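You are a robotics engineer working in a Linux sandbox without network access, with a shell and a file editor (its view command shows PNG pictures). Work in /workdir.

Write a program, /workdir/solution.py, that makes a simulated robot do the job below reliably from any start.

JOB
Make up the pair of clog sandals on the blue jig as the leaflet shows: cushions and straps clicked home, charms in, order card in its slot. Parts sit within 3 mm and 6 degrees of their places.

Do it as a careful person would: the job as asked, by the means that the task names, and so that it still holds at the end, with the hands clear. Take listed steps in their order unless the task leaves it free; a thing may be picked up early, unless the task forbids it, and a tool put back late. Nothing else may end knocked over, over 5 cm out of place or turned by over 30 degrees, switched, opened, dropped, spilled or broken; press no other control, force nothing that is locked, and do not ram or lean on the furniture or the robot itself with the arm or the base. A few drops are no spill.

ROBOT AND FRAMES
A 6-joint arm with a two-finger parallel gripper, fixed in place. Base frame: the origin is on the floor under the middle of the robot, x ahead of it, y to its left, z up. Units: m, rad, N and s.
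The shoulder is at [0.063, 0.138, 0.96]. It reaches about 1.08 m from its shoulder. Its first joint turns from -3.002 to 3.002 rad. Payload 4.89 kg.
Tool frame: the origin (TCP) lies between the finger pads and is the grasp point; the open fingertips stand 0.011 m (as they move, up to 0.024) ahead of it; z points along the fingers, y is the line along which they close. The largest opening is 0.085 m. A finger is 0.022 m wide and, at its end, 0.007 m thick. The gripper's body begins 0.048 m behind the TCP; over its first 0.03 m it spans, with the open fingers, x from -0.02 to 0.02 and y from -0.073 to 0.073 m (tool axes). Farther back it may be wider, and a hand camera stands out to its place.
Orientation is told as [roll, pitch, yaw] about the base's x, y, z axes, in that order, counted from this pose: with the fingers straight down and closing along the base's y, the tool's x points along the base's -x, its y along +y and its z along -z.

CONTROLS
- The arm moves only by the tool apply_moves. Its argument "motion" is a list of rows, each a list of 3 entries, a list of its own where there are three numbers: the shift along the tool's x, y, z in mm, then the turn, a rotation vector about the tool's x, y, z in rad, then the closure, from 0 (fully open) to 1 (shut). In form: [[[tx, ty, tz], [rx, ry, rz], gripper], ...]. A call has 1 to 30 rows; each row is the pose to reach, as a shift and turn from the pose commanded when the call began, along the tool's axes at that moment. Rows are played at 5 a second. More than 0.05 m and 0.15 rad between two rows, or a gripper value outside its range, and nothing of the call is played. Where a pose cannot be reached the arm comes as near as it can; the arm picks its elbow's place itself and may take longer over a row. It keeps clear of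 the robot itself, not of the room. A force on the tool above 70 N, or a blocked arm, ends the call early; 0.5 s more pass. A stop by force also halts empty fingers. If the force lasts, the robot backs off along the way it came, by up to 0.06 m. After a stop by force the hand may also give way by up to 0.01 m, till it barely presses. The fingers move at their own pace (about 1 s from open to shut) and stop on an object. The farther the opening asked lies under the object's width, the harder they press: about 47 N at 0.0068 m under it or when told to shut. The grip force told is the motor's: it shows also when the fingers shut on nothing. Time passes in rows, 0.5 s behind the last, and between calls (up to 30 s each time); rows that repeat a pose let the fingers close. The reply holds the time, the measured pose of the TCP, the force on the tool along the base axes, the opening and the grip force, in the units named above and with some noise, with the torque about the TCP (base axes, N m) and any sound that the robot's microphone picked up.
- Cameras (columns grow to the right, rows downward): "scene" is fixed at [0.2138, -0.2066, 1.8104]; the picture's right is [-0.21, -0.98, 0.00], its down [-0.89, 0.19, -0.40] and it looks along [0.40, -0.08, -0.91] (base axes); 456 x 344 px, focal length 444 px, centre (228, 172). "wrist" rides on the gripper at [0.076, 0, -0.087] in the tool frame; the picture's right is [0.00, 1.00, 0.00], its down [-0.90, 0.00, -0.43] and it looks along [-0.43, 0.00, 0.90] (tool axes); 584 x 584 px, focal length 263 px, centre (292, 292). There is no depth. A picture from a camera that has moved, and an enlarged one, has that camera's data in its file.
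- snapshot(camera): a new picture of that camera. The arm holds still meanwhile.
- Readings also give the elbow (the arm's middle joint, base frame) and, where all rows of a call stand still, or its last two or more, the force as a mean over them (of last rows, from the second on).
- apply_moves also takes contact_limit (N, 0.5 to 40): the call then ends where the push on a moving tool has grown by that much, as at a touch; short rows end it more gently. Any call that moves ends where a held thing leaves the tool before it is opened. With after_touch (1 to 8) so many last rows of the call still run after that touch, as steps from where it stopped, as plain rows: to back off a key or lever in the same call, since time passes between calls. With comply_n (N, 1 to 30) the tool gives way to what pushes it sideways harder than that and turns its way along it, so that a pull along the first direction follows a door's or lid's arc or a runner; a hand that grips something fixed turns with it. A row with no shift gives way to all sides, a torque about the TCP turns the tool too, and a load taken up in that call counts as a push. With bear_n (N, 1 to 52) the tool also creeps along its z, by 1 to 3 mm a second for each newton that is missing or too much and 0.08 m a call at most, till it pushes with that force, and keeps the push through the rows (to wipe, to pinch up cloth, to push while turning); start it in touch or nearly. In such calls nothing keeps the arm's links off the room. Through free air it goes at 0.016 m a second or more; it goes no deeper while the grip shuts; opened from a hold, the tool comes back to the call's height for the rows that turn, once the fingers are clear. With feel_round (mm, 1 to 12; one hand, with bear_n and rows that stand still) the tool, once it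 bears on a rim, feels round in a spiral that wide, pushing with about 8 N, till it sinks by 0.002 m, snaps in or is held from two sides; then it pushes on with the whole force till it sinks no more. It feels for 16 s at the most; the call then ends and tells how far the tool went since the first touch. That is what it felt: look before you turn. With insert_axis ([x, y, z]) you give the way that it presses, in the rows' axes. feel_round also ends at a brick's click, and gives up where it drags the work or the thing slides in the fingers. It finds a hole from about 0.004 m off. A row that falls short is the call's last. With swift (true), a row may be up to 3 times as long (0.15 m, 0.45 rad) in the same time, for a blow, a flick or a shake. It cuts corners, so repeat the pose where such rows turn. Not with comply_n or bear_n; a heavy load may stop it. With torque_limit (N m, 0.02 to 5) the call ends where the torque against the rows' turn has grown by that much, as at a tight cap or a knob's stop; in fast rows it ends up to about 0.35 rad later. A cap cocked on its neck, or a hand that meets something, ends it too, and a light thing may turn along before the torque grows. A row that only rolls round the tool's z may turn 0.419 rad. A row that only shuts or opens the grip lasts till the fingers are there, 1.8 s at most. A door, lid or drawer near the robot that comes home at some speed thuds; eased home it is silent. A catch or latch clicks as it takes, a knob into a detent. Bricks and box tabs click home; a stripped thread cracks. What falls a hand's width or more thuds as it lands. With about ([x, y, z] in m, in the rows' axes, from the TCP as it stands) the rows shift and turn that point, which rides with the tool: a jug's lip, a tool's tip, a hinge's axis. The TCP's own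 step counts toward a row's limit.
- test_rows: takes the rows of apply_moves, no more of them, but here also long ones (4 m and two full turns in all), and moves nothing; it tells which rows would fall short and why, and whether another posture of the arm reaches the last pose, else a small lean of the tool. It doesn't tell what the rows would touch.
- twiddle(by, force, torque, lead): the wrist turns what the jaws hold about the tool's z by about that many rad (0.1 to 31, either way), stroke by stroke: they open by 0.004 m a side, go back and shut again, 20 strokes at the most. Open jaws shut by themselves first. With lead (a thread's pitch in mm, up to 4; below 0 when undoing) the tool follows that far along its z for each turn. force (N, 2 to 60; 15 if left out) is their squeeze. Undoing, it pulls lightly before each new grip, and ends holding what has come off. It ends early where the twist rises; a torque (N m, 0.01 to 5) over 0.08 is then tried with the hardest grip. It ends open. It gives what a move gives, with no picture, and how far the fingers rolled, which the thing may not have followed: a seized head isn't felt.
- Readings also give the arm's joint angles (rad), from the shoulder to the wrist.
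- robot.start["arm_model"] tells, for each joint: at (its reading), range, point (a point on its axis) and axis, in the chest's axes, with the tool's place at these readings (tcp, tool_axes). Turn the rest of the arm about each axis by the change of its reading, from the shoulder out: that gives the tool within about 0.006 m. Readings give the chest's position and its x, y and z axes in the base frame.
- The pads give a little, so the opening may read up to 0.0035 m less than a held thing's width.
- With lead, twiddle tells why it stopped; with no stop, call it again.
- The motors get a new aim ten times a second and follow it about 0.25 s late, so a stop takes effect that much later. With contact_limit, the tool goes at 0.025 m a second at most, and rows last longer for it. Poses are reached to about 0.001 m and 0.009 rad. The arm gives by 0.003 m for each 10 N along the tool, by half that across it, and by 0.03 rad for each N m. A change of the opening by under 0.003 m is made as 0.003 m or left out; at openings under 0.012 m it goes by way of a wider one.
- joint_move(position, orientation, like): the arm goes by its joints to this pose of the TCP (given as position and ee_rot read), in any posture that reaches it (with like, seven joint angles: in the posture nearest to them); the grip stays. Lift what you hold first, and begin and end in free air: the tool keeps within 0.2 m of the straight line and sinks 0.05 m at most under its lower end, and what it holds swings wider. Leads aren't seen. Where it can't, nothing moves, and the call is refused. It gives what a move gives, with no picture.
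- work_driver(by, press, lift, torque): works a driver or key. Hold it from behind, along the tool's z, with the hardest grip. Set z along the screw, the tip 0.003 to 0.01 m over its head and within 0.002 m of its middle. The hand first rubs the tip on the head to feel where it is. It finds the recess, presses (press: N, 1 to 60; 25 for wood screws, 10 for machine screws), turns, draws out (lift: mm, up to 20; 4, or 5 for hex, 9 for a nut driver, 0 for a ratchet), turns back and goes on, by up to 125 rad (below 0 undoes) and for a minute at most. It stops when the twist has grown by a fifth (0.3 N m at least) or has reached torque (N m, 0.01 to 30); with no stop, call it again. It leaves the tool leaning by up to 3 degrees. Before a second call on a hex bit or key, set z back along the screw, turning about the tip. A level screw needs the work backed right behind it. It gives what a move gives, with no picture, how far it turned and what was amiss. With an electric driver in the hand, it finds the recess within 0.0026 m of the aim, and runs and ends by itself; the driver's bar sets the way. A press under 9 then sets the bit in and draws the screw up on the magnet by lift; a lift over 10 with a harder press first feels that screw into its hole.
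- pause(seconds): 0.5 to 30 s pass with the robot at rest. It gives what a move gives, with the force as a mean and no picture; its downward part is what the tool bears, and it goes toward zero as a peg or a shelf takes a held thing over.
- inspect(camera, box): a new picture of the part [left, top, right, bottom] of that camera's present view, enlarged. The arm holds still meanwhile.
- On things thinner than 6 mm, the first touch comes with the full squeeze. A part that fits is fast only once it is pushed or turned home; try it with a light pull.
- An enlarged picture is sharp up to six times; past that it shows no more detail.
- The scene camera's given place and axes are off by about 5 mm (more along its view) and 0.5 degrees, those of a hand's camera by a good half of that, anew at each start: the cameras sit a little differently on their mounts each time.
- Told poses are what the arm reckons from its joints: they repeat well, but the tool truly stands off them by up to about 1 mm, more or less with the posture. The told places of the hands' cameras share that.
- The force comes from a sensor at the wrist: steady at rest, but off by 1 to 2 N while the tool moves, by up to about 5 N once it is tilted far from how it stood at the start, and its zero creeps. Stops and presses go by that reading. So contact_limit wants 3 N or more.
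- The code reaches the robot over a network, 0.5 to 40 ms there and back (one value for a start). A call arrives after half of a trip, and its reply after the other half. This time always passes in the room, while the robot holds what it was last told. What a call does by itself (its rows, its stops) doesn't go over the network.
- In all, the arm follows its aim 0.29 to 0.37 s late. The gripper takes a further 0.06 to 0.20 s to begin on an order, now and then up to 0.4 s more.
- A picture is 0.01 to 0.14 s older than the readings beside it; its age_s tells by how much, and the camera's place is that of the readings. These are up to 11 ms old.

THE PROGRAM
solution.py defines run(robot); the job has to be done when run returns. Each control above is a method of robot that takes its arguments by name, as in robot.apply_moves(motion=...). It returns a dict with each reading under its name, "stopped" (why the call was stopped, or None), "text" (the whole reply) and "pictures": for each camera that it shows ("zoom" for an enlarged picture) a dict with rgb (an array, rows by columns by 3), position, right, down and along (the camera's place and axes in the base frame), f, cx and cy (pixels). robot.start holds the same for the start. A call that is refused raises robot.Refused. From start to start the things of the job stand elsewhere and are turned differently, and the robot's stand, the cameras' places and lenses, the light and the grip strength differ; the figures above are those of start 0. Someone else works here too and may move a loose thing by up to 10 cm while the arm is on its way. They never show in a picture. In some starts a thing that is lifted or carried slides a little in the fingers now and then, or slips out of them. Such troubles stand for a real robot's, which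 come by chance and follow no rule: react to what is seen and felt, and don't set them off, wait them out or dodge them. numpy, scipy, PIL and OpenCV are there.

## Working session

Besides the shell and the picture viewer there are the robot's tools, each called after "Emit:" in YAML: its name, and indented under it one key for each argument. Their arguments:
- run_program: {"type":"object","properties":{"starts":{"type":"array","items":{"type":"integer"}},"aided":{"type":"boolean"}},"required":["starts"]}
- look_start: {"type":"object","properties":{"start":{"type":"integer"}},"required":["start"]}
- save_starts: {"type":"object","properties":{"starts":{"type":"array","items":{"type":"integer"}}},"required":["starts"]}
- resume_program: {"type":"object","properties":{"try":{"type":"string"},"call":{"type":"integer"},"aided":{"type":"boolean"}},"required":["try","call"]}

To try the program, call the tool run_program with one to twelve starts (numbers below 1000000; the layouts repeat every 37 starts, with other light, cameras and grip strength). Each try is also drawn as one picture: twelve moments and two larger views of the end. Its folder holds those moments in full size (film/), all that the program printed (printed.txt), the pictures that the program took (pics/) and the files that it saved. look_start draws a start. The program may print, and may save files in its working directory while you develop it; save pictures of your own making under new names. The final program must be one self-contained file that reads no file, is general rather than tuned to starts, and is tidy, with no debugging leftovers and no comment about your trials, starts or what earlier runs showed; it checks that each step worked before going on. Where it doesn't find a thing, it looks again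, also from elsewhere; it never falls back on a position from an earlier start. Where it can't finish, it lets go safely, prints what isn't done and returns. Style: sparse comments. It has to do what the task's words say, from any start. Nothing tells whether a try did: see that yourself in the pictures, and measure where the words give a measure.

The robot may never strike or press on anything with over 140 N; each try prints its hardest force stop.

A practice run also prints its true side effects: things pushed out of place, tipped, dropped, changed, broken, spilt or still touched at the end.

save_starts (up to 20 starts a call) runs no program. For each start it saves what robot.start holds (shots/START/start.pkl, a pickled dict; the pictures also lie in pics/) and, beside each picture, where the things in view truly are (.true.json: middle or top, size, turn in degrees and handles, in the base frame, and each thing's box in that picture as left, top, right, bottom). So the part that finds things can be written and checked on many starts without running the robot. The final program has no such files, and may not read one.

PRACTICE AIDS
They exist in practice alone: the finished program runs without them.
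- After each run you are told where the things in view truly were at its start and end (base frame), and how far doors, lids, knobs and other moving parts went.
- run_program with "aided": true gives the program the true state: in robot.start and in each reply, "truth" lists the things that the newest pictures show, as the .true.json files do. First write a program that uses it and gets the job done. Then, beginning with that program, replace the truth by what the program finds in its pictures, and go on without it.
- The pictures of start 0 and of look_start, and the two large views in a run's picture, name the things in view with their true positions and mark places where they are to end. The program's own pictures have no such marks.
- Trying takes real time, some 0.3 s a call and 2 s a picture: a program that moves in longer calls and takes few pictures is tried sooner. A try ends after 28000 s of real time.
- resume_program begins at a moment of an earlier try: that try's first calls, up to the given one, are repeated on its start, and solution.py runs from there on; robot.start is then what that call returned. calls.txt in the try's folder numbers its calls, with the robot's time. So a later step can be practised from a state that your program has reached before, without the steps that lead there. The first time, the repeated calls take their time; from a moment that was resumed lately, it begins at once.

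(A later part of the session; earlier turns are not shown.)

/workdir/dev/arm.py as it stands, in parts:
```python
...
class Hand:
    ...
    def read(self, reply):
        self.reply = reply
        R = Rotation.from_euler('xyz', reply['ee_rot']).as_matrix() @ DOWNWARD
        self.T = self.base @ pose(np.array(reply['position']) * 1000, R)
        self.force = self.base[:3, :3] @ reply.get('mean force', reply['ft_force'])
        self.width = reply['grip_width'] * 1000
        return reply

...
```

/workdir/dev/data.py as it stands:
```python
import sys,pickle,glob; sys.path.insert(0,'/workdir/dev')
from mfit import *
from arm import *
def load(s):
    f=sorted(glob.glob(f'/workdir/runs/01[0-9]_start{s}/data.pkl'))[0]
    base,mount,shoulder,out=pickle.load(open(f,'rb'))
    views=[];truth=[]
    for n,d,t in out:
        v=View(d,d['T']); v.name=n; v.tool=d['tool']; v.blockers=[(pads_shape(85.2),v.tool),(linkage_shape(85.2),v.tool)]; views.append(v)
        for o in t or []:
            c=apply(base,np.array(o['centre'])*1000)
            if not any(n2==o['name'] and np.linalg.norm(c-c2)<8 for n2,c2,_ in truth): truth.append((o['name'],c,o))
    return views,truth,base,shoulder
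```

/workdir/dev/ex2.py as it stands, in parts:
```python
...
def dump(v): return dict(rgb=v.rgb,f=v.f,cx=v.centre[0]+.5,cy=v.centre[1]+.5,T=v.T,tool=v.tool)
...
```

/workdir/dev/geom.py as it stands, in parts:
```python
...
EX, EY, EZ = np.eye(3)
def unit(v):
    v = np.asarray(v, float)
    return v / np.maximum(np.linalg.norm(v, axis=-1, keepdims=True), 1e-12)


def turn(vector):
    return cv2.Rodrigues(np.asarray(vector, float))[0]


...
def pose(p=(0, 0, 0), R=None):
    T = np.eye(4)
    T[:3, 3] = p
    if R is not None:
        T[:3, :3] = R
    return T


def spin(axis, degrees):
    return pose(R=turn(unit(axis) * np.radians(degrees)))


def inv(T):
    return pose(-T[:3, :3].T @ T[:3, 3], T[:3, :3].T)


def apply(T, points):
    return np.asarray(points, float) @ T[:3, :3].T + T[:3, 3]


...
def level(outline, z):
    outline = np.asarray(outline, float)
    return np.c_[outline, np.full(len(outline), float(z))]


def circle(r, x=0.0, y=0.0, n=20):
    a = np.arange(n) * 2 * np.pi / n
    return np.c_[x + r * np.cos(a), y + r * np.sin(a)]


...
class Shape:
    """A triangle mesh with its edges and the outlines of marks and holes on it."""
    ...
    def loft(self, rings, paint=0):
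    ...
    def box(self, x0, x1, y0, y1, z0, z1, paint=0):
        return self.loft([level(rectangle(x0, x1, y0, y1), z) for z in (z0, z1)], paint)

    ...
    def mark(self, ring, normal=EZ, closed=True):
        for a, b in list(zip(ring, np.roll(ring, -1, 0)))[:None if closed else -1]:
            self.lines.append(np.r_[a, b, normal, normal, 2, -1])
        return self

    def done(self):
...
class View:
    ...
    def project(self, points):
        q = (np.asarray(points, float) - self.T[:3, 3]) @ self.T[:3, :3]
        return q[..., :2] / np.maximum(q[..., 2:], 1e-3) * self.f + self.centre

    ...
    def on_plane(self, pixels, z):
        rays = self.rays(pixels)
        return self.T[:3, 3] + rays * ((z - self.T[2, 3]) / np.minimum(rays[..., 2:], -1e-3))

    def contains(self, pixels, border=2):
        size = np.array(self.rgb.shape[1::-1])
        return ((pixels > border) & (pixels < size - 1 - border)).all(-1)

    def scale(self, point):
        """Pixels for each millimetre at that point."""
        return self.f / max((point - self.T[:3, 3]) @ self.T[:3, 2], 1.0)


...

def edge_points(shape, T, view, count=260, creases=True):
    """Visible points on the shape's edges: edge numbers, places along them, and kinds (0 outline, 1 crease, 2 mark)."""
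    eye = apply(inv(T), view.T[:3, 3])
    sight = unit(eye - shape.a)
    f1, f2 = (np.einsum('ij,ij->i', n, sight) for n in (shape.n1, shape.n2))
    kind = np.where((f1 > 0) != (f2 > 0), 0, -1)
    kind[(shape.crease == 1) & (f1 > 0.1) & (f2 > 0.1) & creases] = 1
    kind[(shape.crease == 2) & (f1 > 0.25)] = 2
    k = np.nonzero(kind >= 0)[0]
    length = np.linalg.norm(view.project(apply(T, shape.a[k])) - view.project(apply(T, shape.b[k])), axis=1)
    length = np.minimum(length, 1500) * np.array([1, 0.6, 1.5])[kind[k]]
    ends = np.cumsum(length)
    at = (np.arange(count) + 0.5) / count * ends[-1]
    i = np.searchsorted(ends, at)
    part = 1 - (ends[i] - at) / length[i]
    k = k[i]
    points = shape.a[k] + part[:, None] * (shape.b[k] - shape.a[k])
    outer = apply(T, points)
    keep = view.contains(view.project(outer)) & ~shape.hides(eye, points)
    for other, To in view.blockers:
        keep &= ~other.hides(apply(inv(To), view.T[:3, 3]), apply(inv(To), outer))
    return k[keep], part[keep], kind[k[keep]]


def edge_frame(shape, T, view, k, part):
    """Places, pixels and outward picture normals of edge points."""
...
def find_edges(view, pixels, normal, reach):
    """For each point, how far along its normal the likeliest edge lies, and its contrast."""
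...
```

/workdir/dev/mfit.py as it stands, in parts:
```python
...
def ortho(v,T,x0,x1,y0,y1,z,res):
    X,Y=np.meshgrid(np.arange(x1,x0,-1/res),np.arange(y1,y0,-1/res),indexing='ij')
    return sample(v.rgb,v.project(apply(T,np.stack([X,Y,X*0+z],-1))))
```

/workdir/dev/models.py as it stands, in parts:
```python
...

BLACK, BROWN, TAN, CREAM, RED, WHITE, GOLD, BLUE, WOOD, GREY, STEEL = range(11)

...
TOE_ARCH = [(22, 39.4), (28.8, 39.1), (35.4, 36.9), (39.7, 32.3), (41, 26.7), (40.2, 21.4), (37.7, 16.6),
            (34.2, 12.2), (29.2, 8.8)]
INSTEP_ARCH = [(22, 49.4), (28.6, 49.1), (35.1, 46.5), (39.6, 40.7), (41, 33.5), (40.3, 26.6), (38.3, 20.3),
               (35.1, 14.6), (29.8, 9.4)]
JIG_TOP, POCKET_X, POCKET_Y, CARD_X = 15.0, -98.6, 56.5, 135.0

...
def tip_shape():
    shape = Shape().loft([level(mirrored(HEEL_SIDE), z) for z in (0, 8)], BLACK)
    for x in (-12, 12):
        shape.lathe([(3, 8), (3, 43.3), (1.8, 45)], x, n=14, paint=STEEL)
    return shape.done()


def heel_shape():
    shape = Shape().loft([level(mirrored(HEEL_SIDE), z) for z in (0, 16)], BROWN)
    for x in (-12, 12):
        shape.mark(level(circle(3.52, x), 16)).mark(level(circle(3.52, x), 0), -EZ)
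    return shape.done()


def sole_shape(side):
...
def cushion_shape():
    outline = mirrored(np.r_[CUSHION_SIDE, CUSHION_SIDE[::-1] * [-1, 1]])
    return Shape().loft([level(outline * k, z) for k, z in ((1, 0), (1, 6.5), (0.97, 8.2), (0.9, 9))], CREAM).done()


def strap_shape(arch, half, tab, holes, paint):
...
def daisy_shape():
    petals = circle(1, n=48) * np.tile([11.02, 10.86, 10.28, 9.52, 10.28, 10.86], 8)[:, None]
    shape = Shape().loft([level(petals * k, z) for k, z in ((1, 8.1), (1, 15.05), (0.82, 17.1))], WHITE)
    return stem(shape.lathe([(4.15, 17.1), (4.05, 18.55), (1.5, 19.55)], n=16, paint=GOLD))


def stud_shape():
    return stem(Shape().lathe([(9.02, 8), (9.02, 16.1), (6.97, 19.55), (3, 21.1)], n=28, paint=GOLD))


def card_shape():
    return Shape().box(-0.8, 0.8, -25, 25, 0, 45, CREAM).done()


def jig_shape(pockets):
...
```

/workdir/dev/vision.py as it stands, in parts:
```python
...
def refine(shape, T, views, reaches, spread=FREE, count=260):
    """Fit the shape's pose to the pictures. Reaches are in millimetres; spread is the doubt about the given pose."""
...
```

```bash
cd /workdir; cat > tmp/ffix.py <<'E'
import sys; sys.path.insert(0,'/workdir/dev')
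from data import *
from vision import *
VV=[load(s)[0] for s in range(10)]
def fit(build,par,views,reaches=(3,2,1.5,1)):
    par=dict(par); keys=list(par)
    for reach in reaches:
        sh=build(par); M=[]
        for v in views:
            k,part,kind=edge_points(sh,np.eye(4),v,200)
            if len(k)<5: continue
            P,px,n=edge_frame(sh,np.eye(4),v,k,part); d,g=find_edges(v,px,n,max(2,reach*v.scale(P.mean(0)))); ok=g>.05
            M.append((v,k[ok],part[ok],(px+d[:,None]*n)[ok],n[ok]))
        def res(x):
            s=build(dict(zip(keys,x)))
            return np.concatenate([((v.project(s.a[k]+part[:,None]*(s.b[k]-s.a[k]))-t)*n).sum(1) for v,k,part,t,n in M if len(k)])
        r=least_squares(res,[par[k] for k in keys],loss='cauchy',f_scale=.5); par=dict(zip(keys,r.x))
    print({k:round(v,1) for k,v in par.items()},np.median(abs(r.fun)).round(2))
allv=[v for V in VV for v in V[:9]]
for s in(1,-1):
    def rack(p):
        sh=Shape().box(p['x0'],p['x1'],p['y0'],p['y1'],0,p['h'])
        for x in (p['a'],p['b'],p['c']): sh.mark(level(circle(p['r'],x,p['yc']),p['h']))
        return sh.done()
    fit(rack,dict(x0=10,x1=160,y0=s*410-14,y1=s*410+14,h=14,a=30,b=85,c=140,r=3,yc=s*410),allv)
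fit(lambda p:Shape().box(p['x0'],p['x1'],p['y0'],p['y1'],0,p['h']).done(),dict(x0=135,x1=159,y0=-231,y1=-169,h=14),allv)
fit(lambda p:Shape().box(p['x0'],p['x1'],p['y0'],p['y1'],-9,0).done(),dict(x0=-180,x1=180,y0=-440,y1=440),allv)
fit(lambda p:Shape().box(p['x0'],900,-2000,p['y1'],-10,p['h']).done(),dict(x0=-210,y1=475,h=-9),allv)
for V in VV:
  fit(lambda p:Shape().loft([[(p['x0'],y,-4),(p['x1'],y,p['z1']),(p['x1']+1,y,p['z1']-1),(p['x0']+1,y,-5)] for y in(p['y0'],p['y1'])]).done(),dict(x0=199,x1=349,z1=258,y0=-272,y1=149),V[9:],(8,5,3,3))
E
python3 tmp/ffix.py
```

```text
{'x0': np.float64(8.6), 'x1': np.float64(162.1), 'y0': np.float64(396.3), 'y1': np.float64(423.5), 'h': np.float64(13.8), 'a': np.float64(30.4), 'b': np.float64(85.5), 'c': np.float64(140.5), 'r': np.float64(2.9), 'yc': np.float64(410.3)} 0.29
{'x0': np.float64(8.4), 'x1': np.float64(161.6), 'y0': np.float64(-423.6), 'y1': np.float64(-396.4), 'h': np.float64(13.8), 'a': np.float64(29.9), 'b': np.float64(85.1), 'c': np.float64(140.1), 'r': np.float64(2.9), 'yc': np.float64(-410.3)} 0.35
{'x0': np.float64(135.2), 'x1': np.float64(158.9), 'y0': np.float64(-230.0), 'y1': np.float64(-170.4), 'h': np.float64(13.8)} 0.56
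{'x0': np.float64(-179.3), 'x1': np.float64(179.4), 'y0': np.float64(-439.7), 'y1': np.float64(439.5)} 0.3
{'x0': np.float64(-209.4), 'y1': np.float64(474.7), 'h': np.float64(-8.9)} 0.27
{'x0': np.float64(195.0), 'x1': np.float64(358.5), 'z1': np.float64(260.3), 'y0': np.float64(-287.4), 'y1': np.float64(151.5)} 0.51
{'x0': np.float64(200.3), 'x1': np.float64(346.5), 'z1': np.float64(257.7), 'y0': np.float64(-272.9), 'y1': np.float64(148.0)} 0.23Traceback (most recent call last):
  File "/workdir/tmp/ffix.py", line 30, in <module>
    fit(lambda p:Shape().loft([[(p['x0'],y,-4),(p['x1'],y,p['z1']),(p['x1']+1,y,p['z1']-1),(p['x0']+1,y,-5)] for y in(p['y0'],p['y1'])]).done(),dict(x0=199,x1=349,z1=258,y0=-272,y1=149),V[9:],(8,5,3,3))
    ~~~^^^^^^^^^^^^^^^^^^^^^^^^^^^^^^^^^^^^^^^^^^^^^^^^^^^^^^^^^^^^^^^^^^^^^^^^^^^^^^^^^^^^^^^^^^^^^^^^^^^^^^^^^^^^^^^^^^^^^^^^^^^^^^^^^^^^^^^^^^^^^^^^^^^^^^^^^^^^^^^^^^^^^^^^^^^^^^^^^^^^^^^^^^^^^^^^^^^
  File "/workdir/tmp/ffix.py", line 17, in fit
    r=least_squares(res,[par[k] for k in keys],loss='cauchy',f_scale=.5); par=dict(zip(keys,r.x))
    return func(*args, **kwargs)
    vector_fun = VectorFunction(
        fun_wrapped,
    ...<6 lines>...
        workers=workers
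    )
    self._update_fun()
    ~~~~~~~~~~~~~~~~^^
    self.f = self.fun_wrapped(xp_copy(self.x))
             ~~~~~~~~~~~~~~~~^^^^^^^^^^^^^^^^^
    return np.atleast_1d(self.fun(x))
                         ~~~~~~~~^^^
    return self.f(x, *self.args, **self.kwargs)
           ~~~~~~^^^^^^^^^^^^^^^^^^^^^^^^^^^^^^
  File "/workdir/tmp/ffix.py", line 16, in res
    return np.concatenate([((v.project(s.a[k]+part[:,None]*(s.b[k]-s.a[k]))-t)*n).sum(1) for v,k,part,t,n in M if len(k)])
           ~~~~~~~~~~~~~~^^^^^^^^^^^^^^^^^^^^^^^^^^^^^^^^^^^^^^^^^^^^^^^^^^^^^^^^^^^^^^^^^^^^^^^^^^^^^^^^^^^^^^^^^^^^^^^^^
ValueError: need at least one array to concatenate
```

```bash
cd /workdir; python3 - <<'E'
import sys; sys.path.insert(0,'/workdir/dev')
from data import *
ims=[]
for s in range(10):
    v=load(s)[0][9]; im=v.rgb.copy()
    px=v.project(np.array([[199,-272,-3],[199,149,-3],[349,149,258],[349,-272,258.]]))
    cv2.polylines(im,[np.int32(px)],True,(0,255,0),1); ims.append(im[100:400,100:560])
ims+=[ims[0]*0]*2
cv2.imwrite('tmp/a.png',np.vstack([np.hstack(ims[i:i+4]) for i in(0,4,8)])[...,::-1])
E
```

```text
(no output)
```

View /workdir/tmp/a.png

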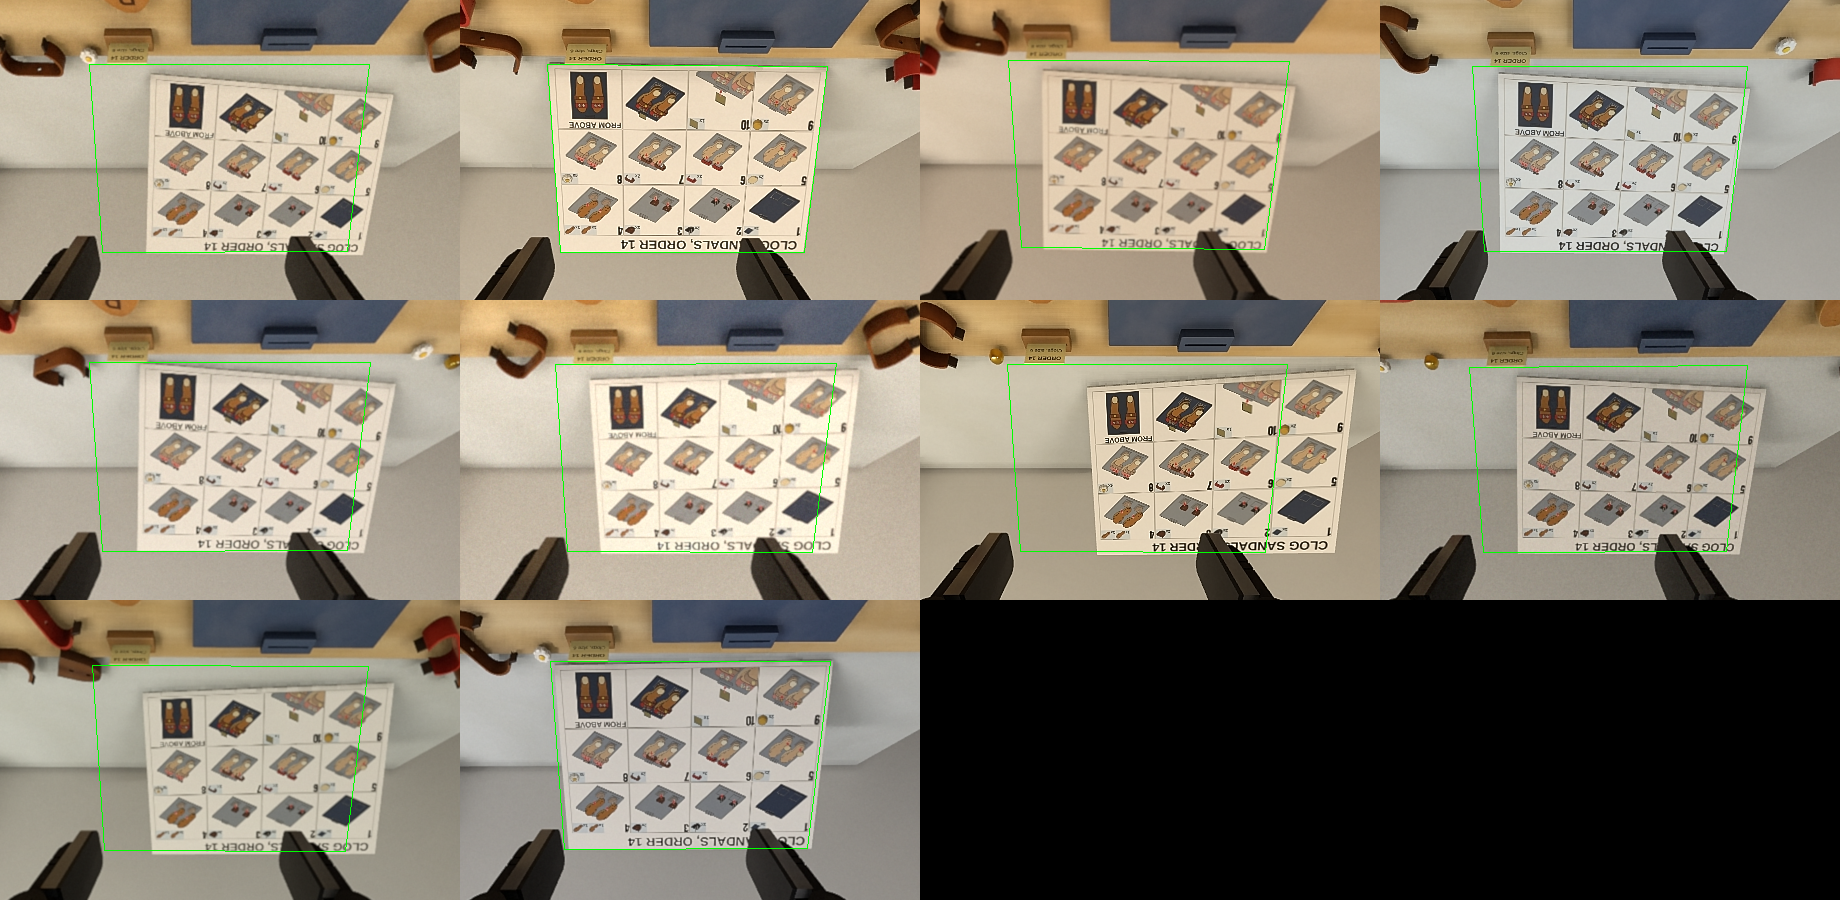

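```bash
cd /workdir; python3 - <<'E'
import sys; sys.path.insert(0,'/workdir/dev')
from data import *
V=load(1)[0]
T=pose([199,-62,-3])@spin(EY,-60)
ims=[ortho(V[i],T,-20,320,-230,230,0,2) for i in(9,)]
im=ims[0]
for y in range(-200,230,50): cv2.putText(im,'|%d'%y,(int((230-y)*2)-2,14),0,.4,(255,0,0))
for x in range(0,320,50): cv2.putText(im,'-%d'%x,(0,int((320-x)*2)+4),0,.4,(255,0,0))
cv2.imwrite('tmp/a.png',im[...,::-1])
E
```

```text
(no output)
```

View /workdir/tmp/a.png

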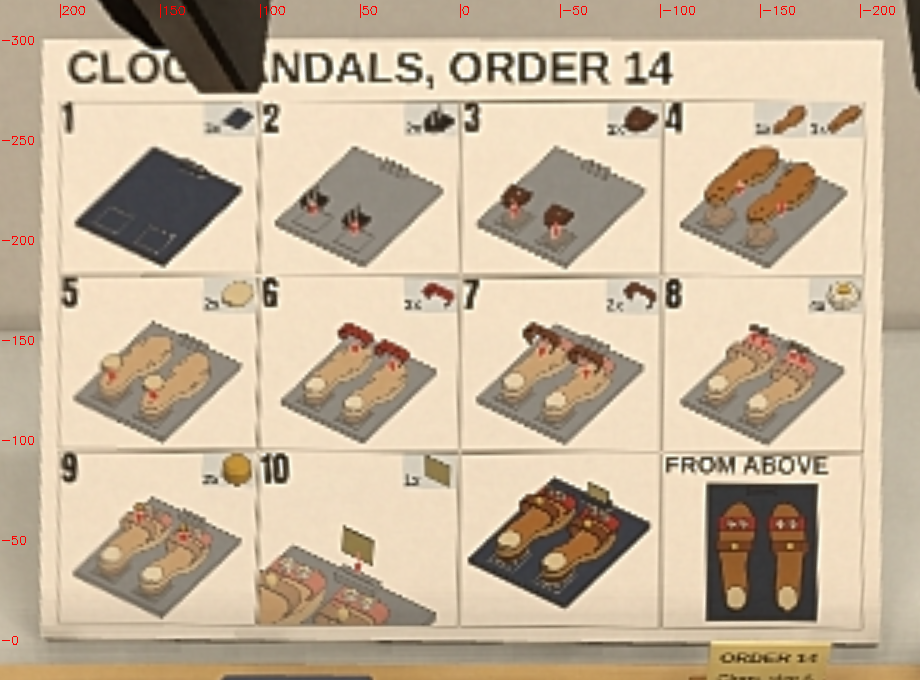

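```bash
cd /workdir; python3 - <<'E'
s=open('dev/models.py').read()
s=s.replace("BLACK, BROWN, TAN, CREAM, RED, WHITE, GOLD, BLUE, WOOD, GREY, STEEL = range(11)",
"BLACK, BROWN, TAN, CREAM, RED, LEATHER, WHITE, YELLOW, GOLD, STEEL, KHAKI, BLUE, PINE, OAK, GREY, OTHER = range(16)")
s=s.replace("n=16, paint=GOLD))","n=16, paint=YELLOW))").replace("0, 45, CREAM)","0, 45, KHAKI)")
s+='''

def bench_shape():
    """The table top and the board with what is fixed on it, around the jig."""
    shape = Shape().box(-209.5, 590, -1100, 475, -30, TABLE, GREY).box(-179.5, 179.5, -439.7, 439.7, TABLE, 0, PINE)
    for y in (-410, 410):
        shape.box(8.4, 161.8, y - 13.7, y + 13.7, 0, 13.8, OAK)
    for y in (-200, 200):
        shape.box(-125, -111, y - 20, y + 20, 0, 24, OAK)
    return shape.box(135, 159, -230, -170, 0, 13.8, OAK).done()


def leaflet_shape():
    shape = Shape().loft([[(0, y, TABLE), (0, y, -3), (150, y, 258), (240, y, TABLE)] for y in (-210.5, 210.5)], OTHER)
    face = spin(EY, -60)
    for y in (-201, -100.5, 0, 100.5, 201):
        shape.mark(apply(face, [(7, y, 0), (270, y, 0)]) - 3 * EZ, face[:3, 2], closed=False)
    for x in (7, 95, 183, 270):
        shape.mark(apply(face, [(x, -201, 0), (x, 201, 0)]) - 3 * EZ, face[:3, 2], closed=False)
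    return shape.done()
'''
s=s.replace("JIG_TOP, POCKET_X, POCKET_Y, CARD_X = 15.0, -98.6, 56.5, 135.0","TABLE, JIG_TOP, POCKET_X, POCKET_Y, CARD_X = -9.0, 15.0, -98.6, 56.5, 135.0")
open('dev/models.py','w').write(s)
s=open('dev/geom.py').read()
s=s.replace('''def edge_points(''','''def draw(canvas, shape, T, view, corner=(0, 0), zoom=1.0, paint=None):
    """Paint the shape into the canvas, which shows the picture from that corner on at that zoom."""
    eye = apply(inv(T), view.T[:3, 3])
    front = np.nonzero(np.einsum('ij,ij->i', shape.normals, eye - shape.triangles[:, 0]) > 0)[0]
    front = front[np.argsort(-np.linalg.norm(shape.triangles[front].mean(1) - eye, axis=1))]
    pixels = (view.project(apply(T, shape.triangles[front])) - corner + 0.5) * zoom - 0.5
    for triangle, own in zip(np.int32(np.clip(pixels, -3e4, 3e4) * 16), shape.paints[front].tolist()):
        cv2.fillConvexPoly(canvas, triangle, own if paint is None else paint, 8, 4)
    return canvas


def edge_points(''')
open('dev/geom.py','w').write(s)
E
cat > tmp/label.py <<'E'
import sys; sys.path.insert(0,'/workdir/dev')
from data import *
from vision import *
SH={'pinned heel tip':tip_shape(),'clog heel':heel_shape(),'left clog sole':sole_shape(1),'right clog sole':sole_shape(-1),'heel cushion':cushion_shape(),
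'toe strap':strap_shape(TOE_ARCH,15,9.7,(-13.5,13.5),RED),'instep strap':strap_shape(INSTEP_ARCH,12,7.65,(0,),LEATHER),'daisy charm':daisy_shape(),'stud charm':stud_shape(),'order card':card_shape()}
def ground(v):
    lab=np.full(v.rgb.shape[:2],255,np.uint8); r,c=np.mgrid[:584,:584]; px=np.stack([c,r],-1)
    P=v.on_plane(px,-9); lab[(P[...,0]>-207)&(P[...,1]<472)&(P[...,0]<185)&(P[...,1]>-490)]=GREY
    P=v.on_plane(px,0); lab[(abs(P[...,0])<179.5)&(abs(P[...,1])<439.7)]=PINE
    S=Shape()
    for y in(-410,410): S.box(8.4,161.8,y-13.7,y+13.7,0,13.8,OAK)
    S.box(135,159,-230,-170,0,13.8,OAK); draw(lab,S.done(),np.eye(4),v); draw(lab,jig_shape(True),np.eye(4),v)
    for s,T in v.blockers: draw(lab,s,T,v,paint=255)
    return lab
out={}
for s in range(10):
    V,truth,base,_=load(s); V=V[:9]; labs=[ground(v) for v in V]; fits=[]
    for n,c,o in truth:
        if n not in SH: continue
        sh=SH[n]; mid=(sh.vertices.max(0)+sh.vertices.min(0))/2
        vs=[v for v in V if v.contains(v.project(c),25)]
        tilts=[0] if o['tilt']<5 else [90,-90] if abs(o['tilt']-90)<5 and 'strap' in n else []
        best=None
        for t in tilts:
            for y in ((0,90,180,270) if 'charm' not in n else (0,15,30)):
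                T=pose(c)@spin(EZ,o['yaw']+45+y)@spin(EY,t)@pose(-mid)
                f=refine(sh,T,vs,(2.5,1.5),np.array([1,1,1,.02,.02,.05]),120)
                if best is None or f.score>best.score: best=f
        if best and best.score>.6:
            fits.append((n,best.T,best.score))
    for v,lab in zip(V,labs):
        for n,T,sc in sorted(fits,key=lambda f:-np.linalg.norm(f[1][:3,3]-v.T[:3,3])): draw(lab,SH[n],T,v)
    out[s]=(labs,fits); print(s,len(fits),np.round([f[2] for f in fits],2))
pickle.dump(out,open('tmp/labels.pkl','wb'))
E
time python3 tmp/label.py
```

```text
0 15 [0.83 0.94 0.84 0.72 0.72 0.9  0.93 0.88 0.83 0.8  0.61 0.63 0.73 0.83
 0.7 ]
1 11 [0.94 0.94 0.89 0.76 0.88 0.92 0.93 0.87 0.8  0.8  0.79]
2 12 [0.9  0.91 0.86 0.77 0.92 0.88 0.88 0.8  0.88 0.61 0.67 0.65]
3 13 [0.91 0.92 0.86 0.76 0.81 0.93 0.89 0.81 0.85 0.81 0.72 0.68 0.68]
4 12 [0.9  0.84 0.88 0.74 0.83 0.86 0.92 0.87 0.75 0.68 0.77 0.68]
5 10 [0.88 0.87 0.72 0.85 0.92 0.86 0.74 0.75 0.74 0.61]
6 12 [0.93 0.92 0.9  0.84 0.73 0.81 0.92 0.91 0.88 0.84 0.7  0.74]
7 12 [0.82 0.83 0.72 0.87 0.9  0.93 0.89 0.73 0.76 0.85 0.75 0.68]
8 12 [0.9  0.9  0.88 0.69 0.72 0.69 0.91 0.86 0.75 0.7  0.94 0.7 ]
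9 12 [0.87 0.88 0.88 0.77 0.65 0.69 0.88 0.89 0.8  0.92 0.91 0.89]
real	0m12.773s
user	0m12.400s
sys	0m0.545s
```

```bash
cd /workdir; cat > tmp/col.py <<'E'
import sys; sys.path.insert(0,'/workdir/dev')
from data import *
L=pickle.load(open('tmp/labels.pkl','rb'))
names='BLACK BROWN TAN CREAM RED LEATHER WHITE YELLOW GOLD STEEL KHAKI BLUE PINE OAK GREY'.split()
def feat(rgb):
    l=np.log(cv2.GaussianBlur(rgb.astype(np.float32),(0,0),1.0)+8)
    return np.dstack([l.mean(2),l[...,0]-l[...,1],l[...,1]-l[...,2]])
D={}
for s in L:
    V=load(s)[0][:9]
    for v,lab in zip(V,L[s][0]):
        f=feat(v.rgb)
        for k in range(15):
            m=cv2.erode(np.uint8(lab==k),np.ones((3,3) if k<11 else (7,7)))>0
            D.setdefault((s,k),[]).append(f[m])
D={k:np.concatenate(v) for k,v in D.items()}
pickle.dump(D,open('tmp/cols.pkl','wb'))
np.set_printoptions(precision=2,suppress=True,linewidth=200)
for s in L: print(s,'pine',np.median(D[s,12],0),'grey',np.median(D[s,14],0),'blue',np.median(D[s,11],0),'tan',np.median(D[s,2],0))
for k,n in enumerate(names):
    m=np.array([np.median(D[s,k],0)-np.median(D[s,12],0) for s in L if len(D[s,k])>10])
    sd=np.array([np.diff(np.percentile(D[s,k],[16,84],axis=0),axis=0)[0]/2 for s in L if len(D[s,k])>10])
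    if len(m): print(n.ljust(8),len(m),m.mean(0),'between',m.std(0),'within',sd.mean(0))
cols=[(0,0,0),(120,60,40),(255,140,0),(255,200,200),(255,0,0),(150,0,150),(0,200,255),(200,200,0),(0,180,0),(90,90,90),(100,160,100),(0,0,255),(230,200,120),(160,120,60),(170,170,170)]
ims=[]
for a,b,ra,rb in((1,2,(-.35,.9),(-.7,1.1)),(2,0,(-.7,1.1),(-2.2,.7)),(1,0,(-.35,.9),(-2.2,.7))):
    im=np.full((640,640,3),255,np.uint8)
    for k in [12,14,13,11,2,0,1,5,4,3,8,6,7,10]:
        for s in L:
            d=D[s,k]
            if len(d)==0: continue
            d=d[np.random.randint(len(d),size=1500 if k>10 else 250)]-np.median(D[s,12],0)
            x=np.clip((d[:,a]-ra[0])/(ra[1]-ra[0])*640,0,638).astype(int); y=np.clip((rb[1]-d[:,b])/(rb[1]-rb[0])*640,0,638).astype(int)
            im[y,x]=cols[k]; im[y+1,x]=cols[k]
    ims.append(im)
for k,n in enumerate(names): cv2.putText(ims[0],n,(540,20+k*16),0,.45,cols[k])
cv2.imwrite('tmp/a.png',np.hstack(ims)[...,::-1])
E
python3 tmp/col.py
```

```text
0 pine [4.85 0.2  0.39] grey [5.16 0.04 0.09] blue [ 4.52 -0.02 -0.07] tan [4.55 0.41 0.69]
1 pine [5.04 0.21 0.4 ] grey [5.31 0.05 0.1 ] blue [ 4.7  -0.01 -0.05] tan [4.73 0.42 0.69]
2 pine [5.04 0.23 0.41] grey [5.28 0.09 0.13] blue [ 4.66  0.03 -0.03] tan [4.72 0.43 0.68]
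3 pine [5.06 0.14 0.28] grey [ 5.27 -0.01  0.02] blue [ 4.7  -0.08 -0.14] tan [4.77 0.32 0.52]
4 pine [5.05 0.18 0.34] grey [5.32 0.03 0.06] blue [ 4.7  -0.04 -0.11] tan [4.76 0.39 0.62]
5 pine [5.15 0.19 0.36] grey [5.34 0.04 0.08] blue [ 4.77 -0.02 -0.08] tan [4.84 0.4  0.63]
6 pine [4.97 0.21 0.41] grey [5.26 0.04 0.11] blue [ 4.6  -0.02 -0.05] tan [4.68 0.41 0.72]
7 pine [4.96 0.18 0.35] grey [5.19 0.02 0.06] blue [ 4.56 -0.05 -0.11] tan [4.61 0.39 0.64]
8 pine [5.   0.17 0.36] grey [5.25 0.01 0.07] blue [ 4.64 -0.07 -0.1 ] tan [4.66 0.37 0.65]
9 pine [4.97 0.16 0.29] grey [5.2  0.   0.02] blue [ 4.52 -0.08 -0.17] tan [4.61 0.37 0.58]
BLACK    10 [-0.97 -0.07 -0.22] between [0.08 0.01 0.01] within [0.13 0.01 0.02]
BROWN    10 [-0.49  0.12 -0.06] between [0.07 0.01 0.02] within [0.16 0.06 0.09]
TAN      10 [-0.32  0.2   0.28] between [0.03 0.01 0.02] within [0.1  0.02 0.06]
CREAM    7 [ 0.3  -0.1  -0.17] between [0.05 0.03 0.  ] within [0.06 0.01 0.01]
RED      3 [-0.61  0.71 -0.06] between [0.09 0.11 0.06] within [0.23 0.11 0.1 ]
WHITE    10 [ 0.35 -0.14 -0.27] between [0.03 0.   0.01] within [0.13 0.02 0.02]
YELLOW   10 [ 0.01 -0.    0.51] between [0.04 0.02 0.12] within [0.12 0.03 0.26]
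GOLD     10 [-0.45  0.09  0.62] between [0.1  0.02 0.1 ] within [0.41 0.12 0.4 ]
STEEL    10 [-0.58  0.   -0.07] between [0.1  0.01 0.02] within [0.73 0.07 0.14]
KHAKI    9 [-0.25 -0.    0.1 ] between [0.09 0.04 0.03] within [0.24 0.08 0.08]
BLUE     10 [-0.37 -0.22 -0.45] between [0.03 0.01 0.01] within [0.09 0.02 0.02]
PINE     10 [0. 0. 0.] between [0. 0. 0.] within [0.16 0.02 0.04]
OAK      10 [-0.15  0.09  0.04] between [0.02 0.   0.01] within [0.19 0.05 0.1 ]
GREY     10 [ 0.25 -0.16 -0.28] between [0.03 0.01 0.01] within [0.11 0.01 0.01]
```

View /workdir/tmp/a.png

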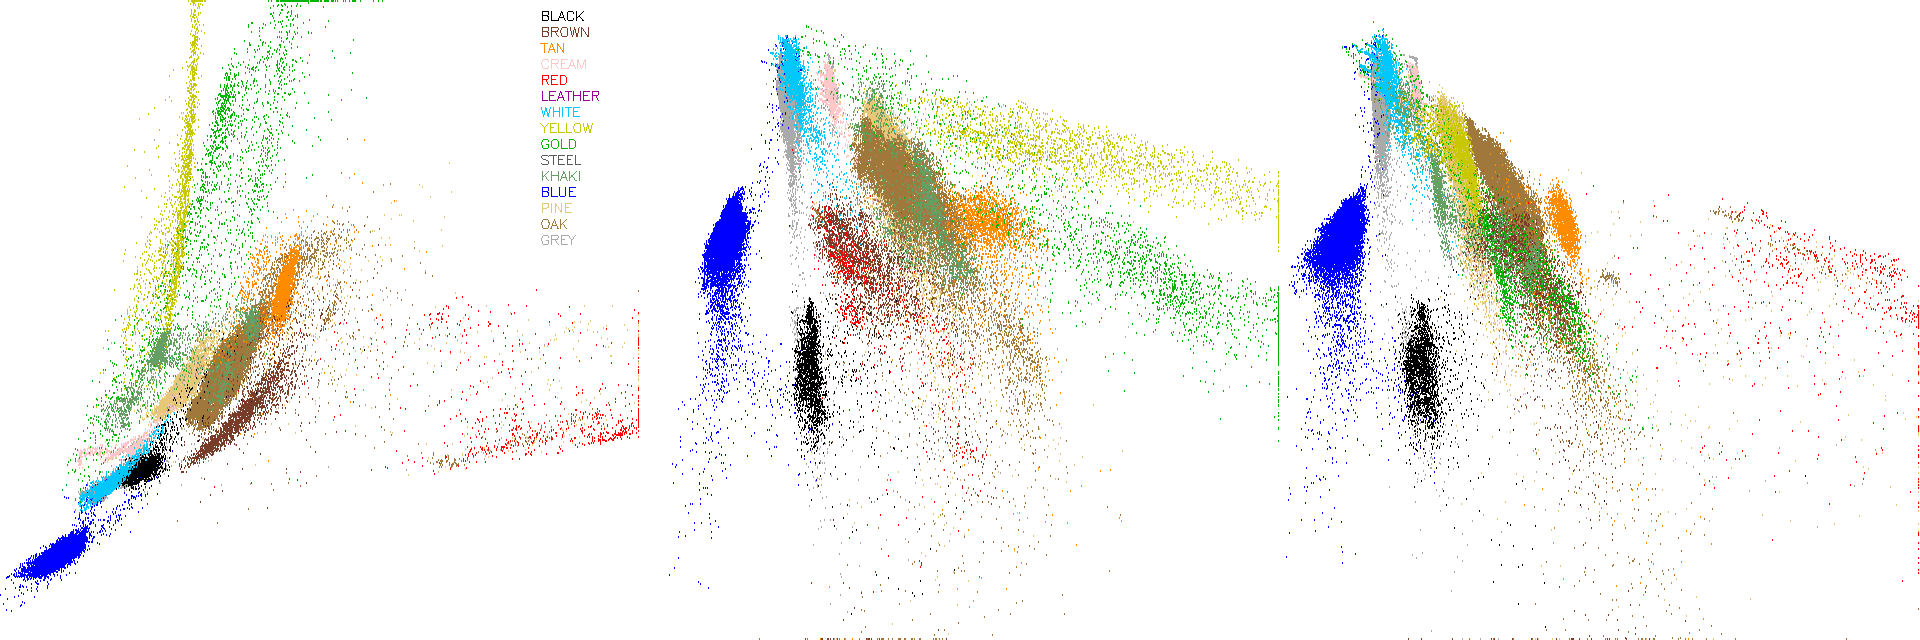

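```bash
cd /workdir
cat > dev/parts.py <<'E'
from models import *


def leaning(axis, degrees, count):
    """Directions at that angle from the axis, evenly round it."""
    across = unit(np.cross(axis, [0.0, 1.0, 0.0] if abs(axis[1]) < 0.9 else EX))
    return [turn(axis * 2 * np.pi * i / count) @ turn(across * np.radians(degrees)) @ axis for i in range(count)]


class Kind:
    """A kind of part: its shape, the paints that betray it, and the ways up in which it may lie."""

    def __init__(self, name, shape, count, paints, ups, yaws):
        self.name, self.shape, self.count, self.paints = name, shape, count, paints
        low, high = shape.vertices.min(0), shape.vertices.max(0)
        self.middle, self.size = (low + high) / 2, np.linalg.norm(high - low)
        self.lies = []
        for up in ups:
            flat = Rotation.align_vectors([EZ], [up])[0].as_matrix()
            self.lies += [turn(EZ * 2 * np.pi * i / yaws) @ flat for i in range(yaws)]


def flat_ups(tilt):
    return [EZ] + leaning(EZ, tilt, 4)


STRAP_UPS = [EX, EZ, -EZ] + leaning(EX, 18, 4) + leaning(EZ, 18, 4)[:2]
CHARM_UPS = [turn(EY * np.radians(a)) @ EZ for a in (0, 20, 45, 70, 90, 125, 160, 180)]
TIP = Kind('heel tip', tip_shape(), 2, (BLACK, STEEL), flat_ups(15) + [EX, unit([0, 1, -0.6]), unit([0, -1, -0.6])], 24)
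HEEL = Kind('heel', heel_shape(), 2, (BROWN,), flat_ups(15) + [-EX, EY], 24)
LEFT_SOLE = Kind('left sole', sole_shape(1), 1, (TAN,), [EZ], 90)
RIGHT_SOLE = Kind('right sole', sole_shape(-1), 1, (TAN,), [EZ], 90)
CUSHION = Kind('cushion', cushion_shape(), 2, (CREAM,), flat_ups(20), 18)
TOE_STRAP = Kind('toe strap', strap_shape(TOE_ARCH, 15, 9.7, (-13.5, 13.5), RED), 2, (RED, BLACK), STRAP_UPS, 30)
INSTEP_STRAP = Kind('instep strap', strap_shape(INSTEP_ARCH, 12, 7.65, (0,), LEATHER), 2, (LEATHER, BLACK), STRAP_UPS, 30)
DAISY = Kind('daisy', daisy_shape(), 4, (WHITE, YELLOW, GOLD), CHARM_UPS, 10)
STUD = Kind('stud', stud_shape(), 2, (GOLD,), CHARM_UPS, 10)
CARD = Kind('order card', card_shape(), 1, (KHAKI,), [EZ, EX], 24)
KINDS = [LEFT_SOLE, RIGHT_SOLE, TOE_STRAP, TIP, CUSHION, HEEL, INSTEP_STRAP, DAISY, STUD, CARD]
E
cat > tmp/colfit.py <<'E'
import sys; sys.path.insert(0,'/workdir/dev')
from data import *
names='BLACK BROWN TAN CREAM RED LEATHER WHITE YELLOW GOLD STEEL KHAKI BLUE PINE OAK GREY FLOOR'.split()
def tfit(d,nu=6):
    m=np.median(d,0); C=np.cov(d.T)
    for _ in range(30):
        e=d-m; w=(nu+3)/(nu+np.einsum('ij,jk,ik->i',e,np.linalg.inv(C),e)); m=(w@d)/w.sum(); C=(e*w[:,None]).T@e/len(d)
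    C=C*1.2+np.diag([.1,.012,.018])**2
    Lc=np.linalg.cholesky(C); s=np.diag(Lc); U=Lc/s
    return np.r_[m,s,U[1,0],U[2,0],U[2,1]]
if __name__=='__main__':
  D=pickle.load(open('tmp/cols.pkl','rb'))
  for k,n in enumerate(names[:15]):
    ds=[]
    for s in range(10):
        d=D[s,k]
        if len(d)<10: continue
        p,g=np.median(D[s,12],0),np.median(D[s,14],0); sc=0.32/np.linalg.norm((p-g)[1:])
        ds.append((d[np.random.randint(len(d),size=2000)]-p)*[1,sc,sc])
    if ds: print('    %s: (%s),'%(n,', '.join('%.3g'%round(x,3 if 2<i<6 else 2) for i,x in enumerate(tfit(np.concatenate(ds))))))
E
python3 tmp/colfit.py
```

```text
    BLACK: (-0.97, -0.07, -0.21, 0.179, 0.024, 0.03, -0.02, -0.03, 0.8),
    BROWN: (-0.49, 0.12, -0.07, 0.211, 0.045, 0.043, -0.16, -0.24, 1.26),
    TAN: (-0.31, 0.2, 0.28, 0.148, 0.022, 0.055, -0.03, -0.08, 1.01),
    CREAM: (0.29, -0.09, -0.16, 0.135, 0.03, 0.023, -0.03, -0.05, 0.34),
    RED: (-0.61, 0.7, -0.07, 0.259, 0.158, 0.068, -0.16, -0.28, -0.3),
    WHITE: (0.33, -0.13, -0.26, 0.168, 0.022, 0.024, -0.07, -0.1, 0.81),
    YELLOW: (0.01, -0, 0.53, 0.161, 0.031, 0.164, -0.1, -1.04, 3.96),
    GOLD: (-0.36, 0.08, 0.58, 0.402, 0.052, 0.149, -0.25, -0.85, 1.74),
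    STEEL: (-0.64, -0.02, -0.07, 0.655, 0.05, 0.049, -0.07, -0.09, 2.15),
    KHAKI: (-0.21, -0, 0.09, 0.266, 0.051, 0.058, -0.25, -0.21, 0.14),
    BLUE: (-0.37, -0.22, -0.45, 0.144, 0.023, 0.024, 0.04, 0.06, 0.58),
    PINE: (-0.01, -0, -0, 0.177, 0.019, 0.029, -0.07, -0.1, 0.9),
    OAK: (-0.15, 0.09, 0.05, 0.223, 0.028, 0.051, -0.16, -0.28, 1.43),
    GREY: (0.25, -0.15, -0.28, 0.14, 0.014, 0.019, -0.01, -0.02, 0.05),
```

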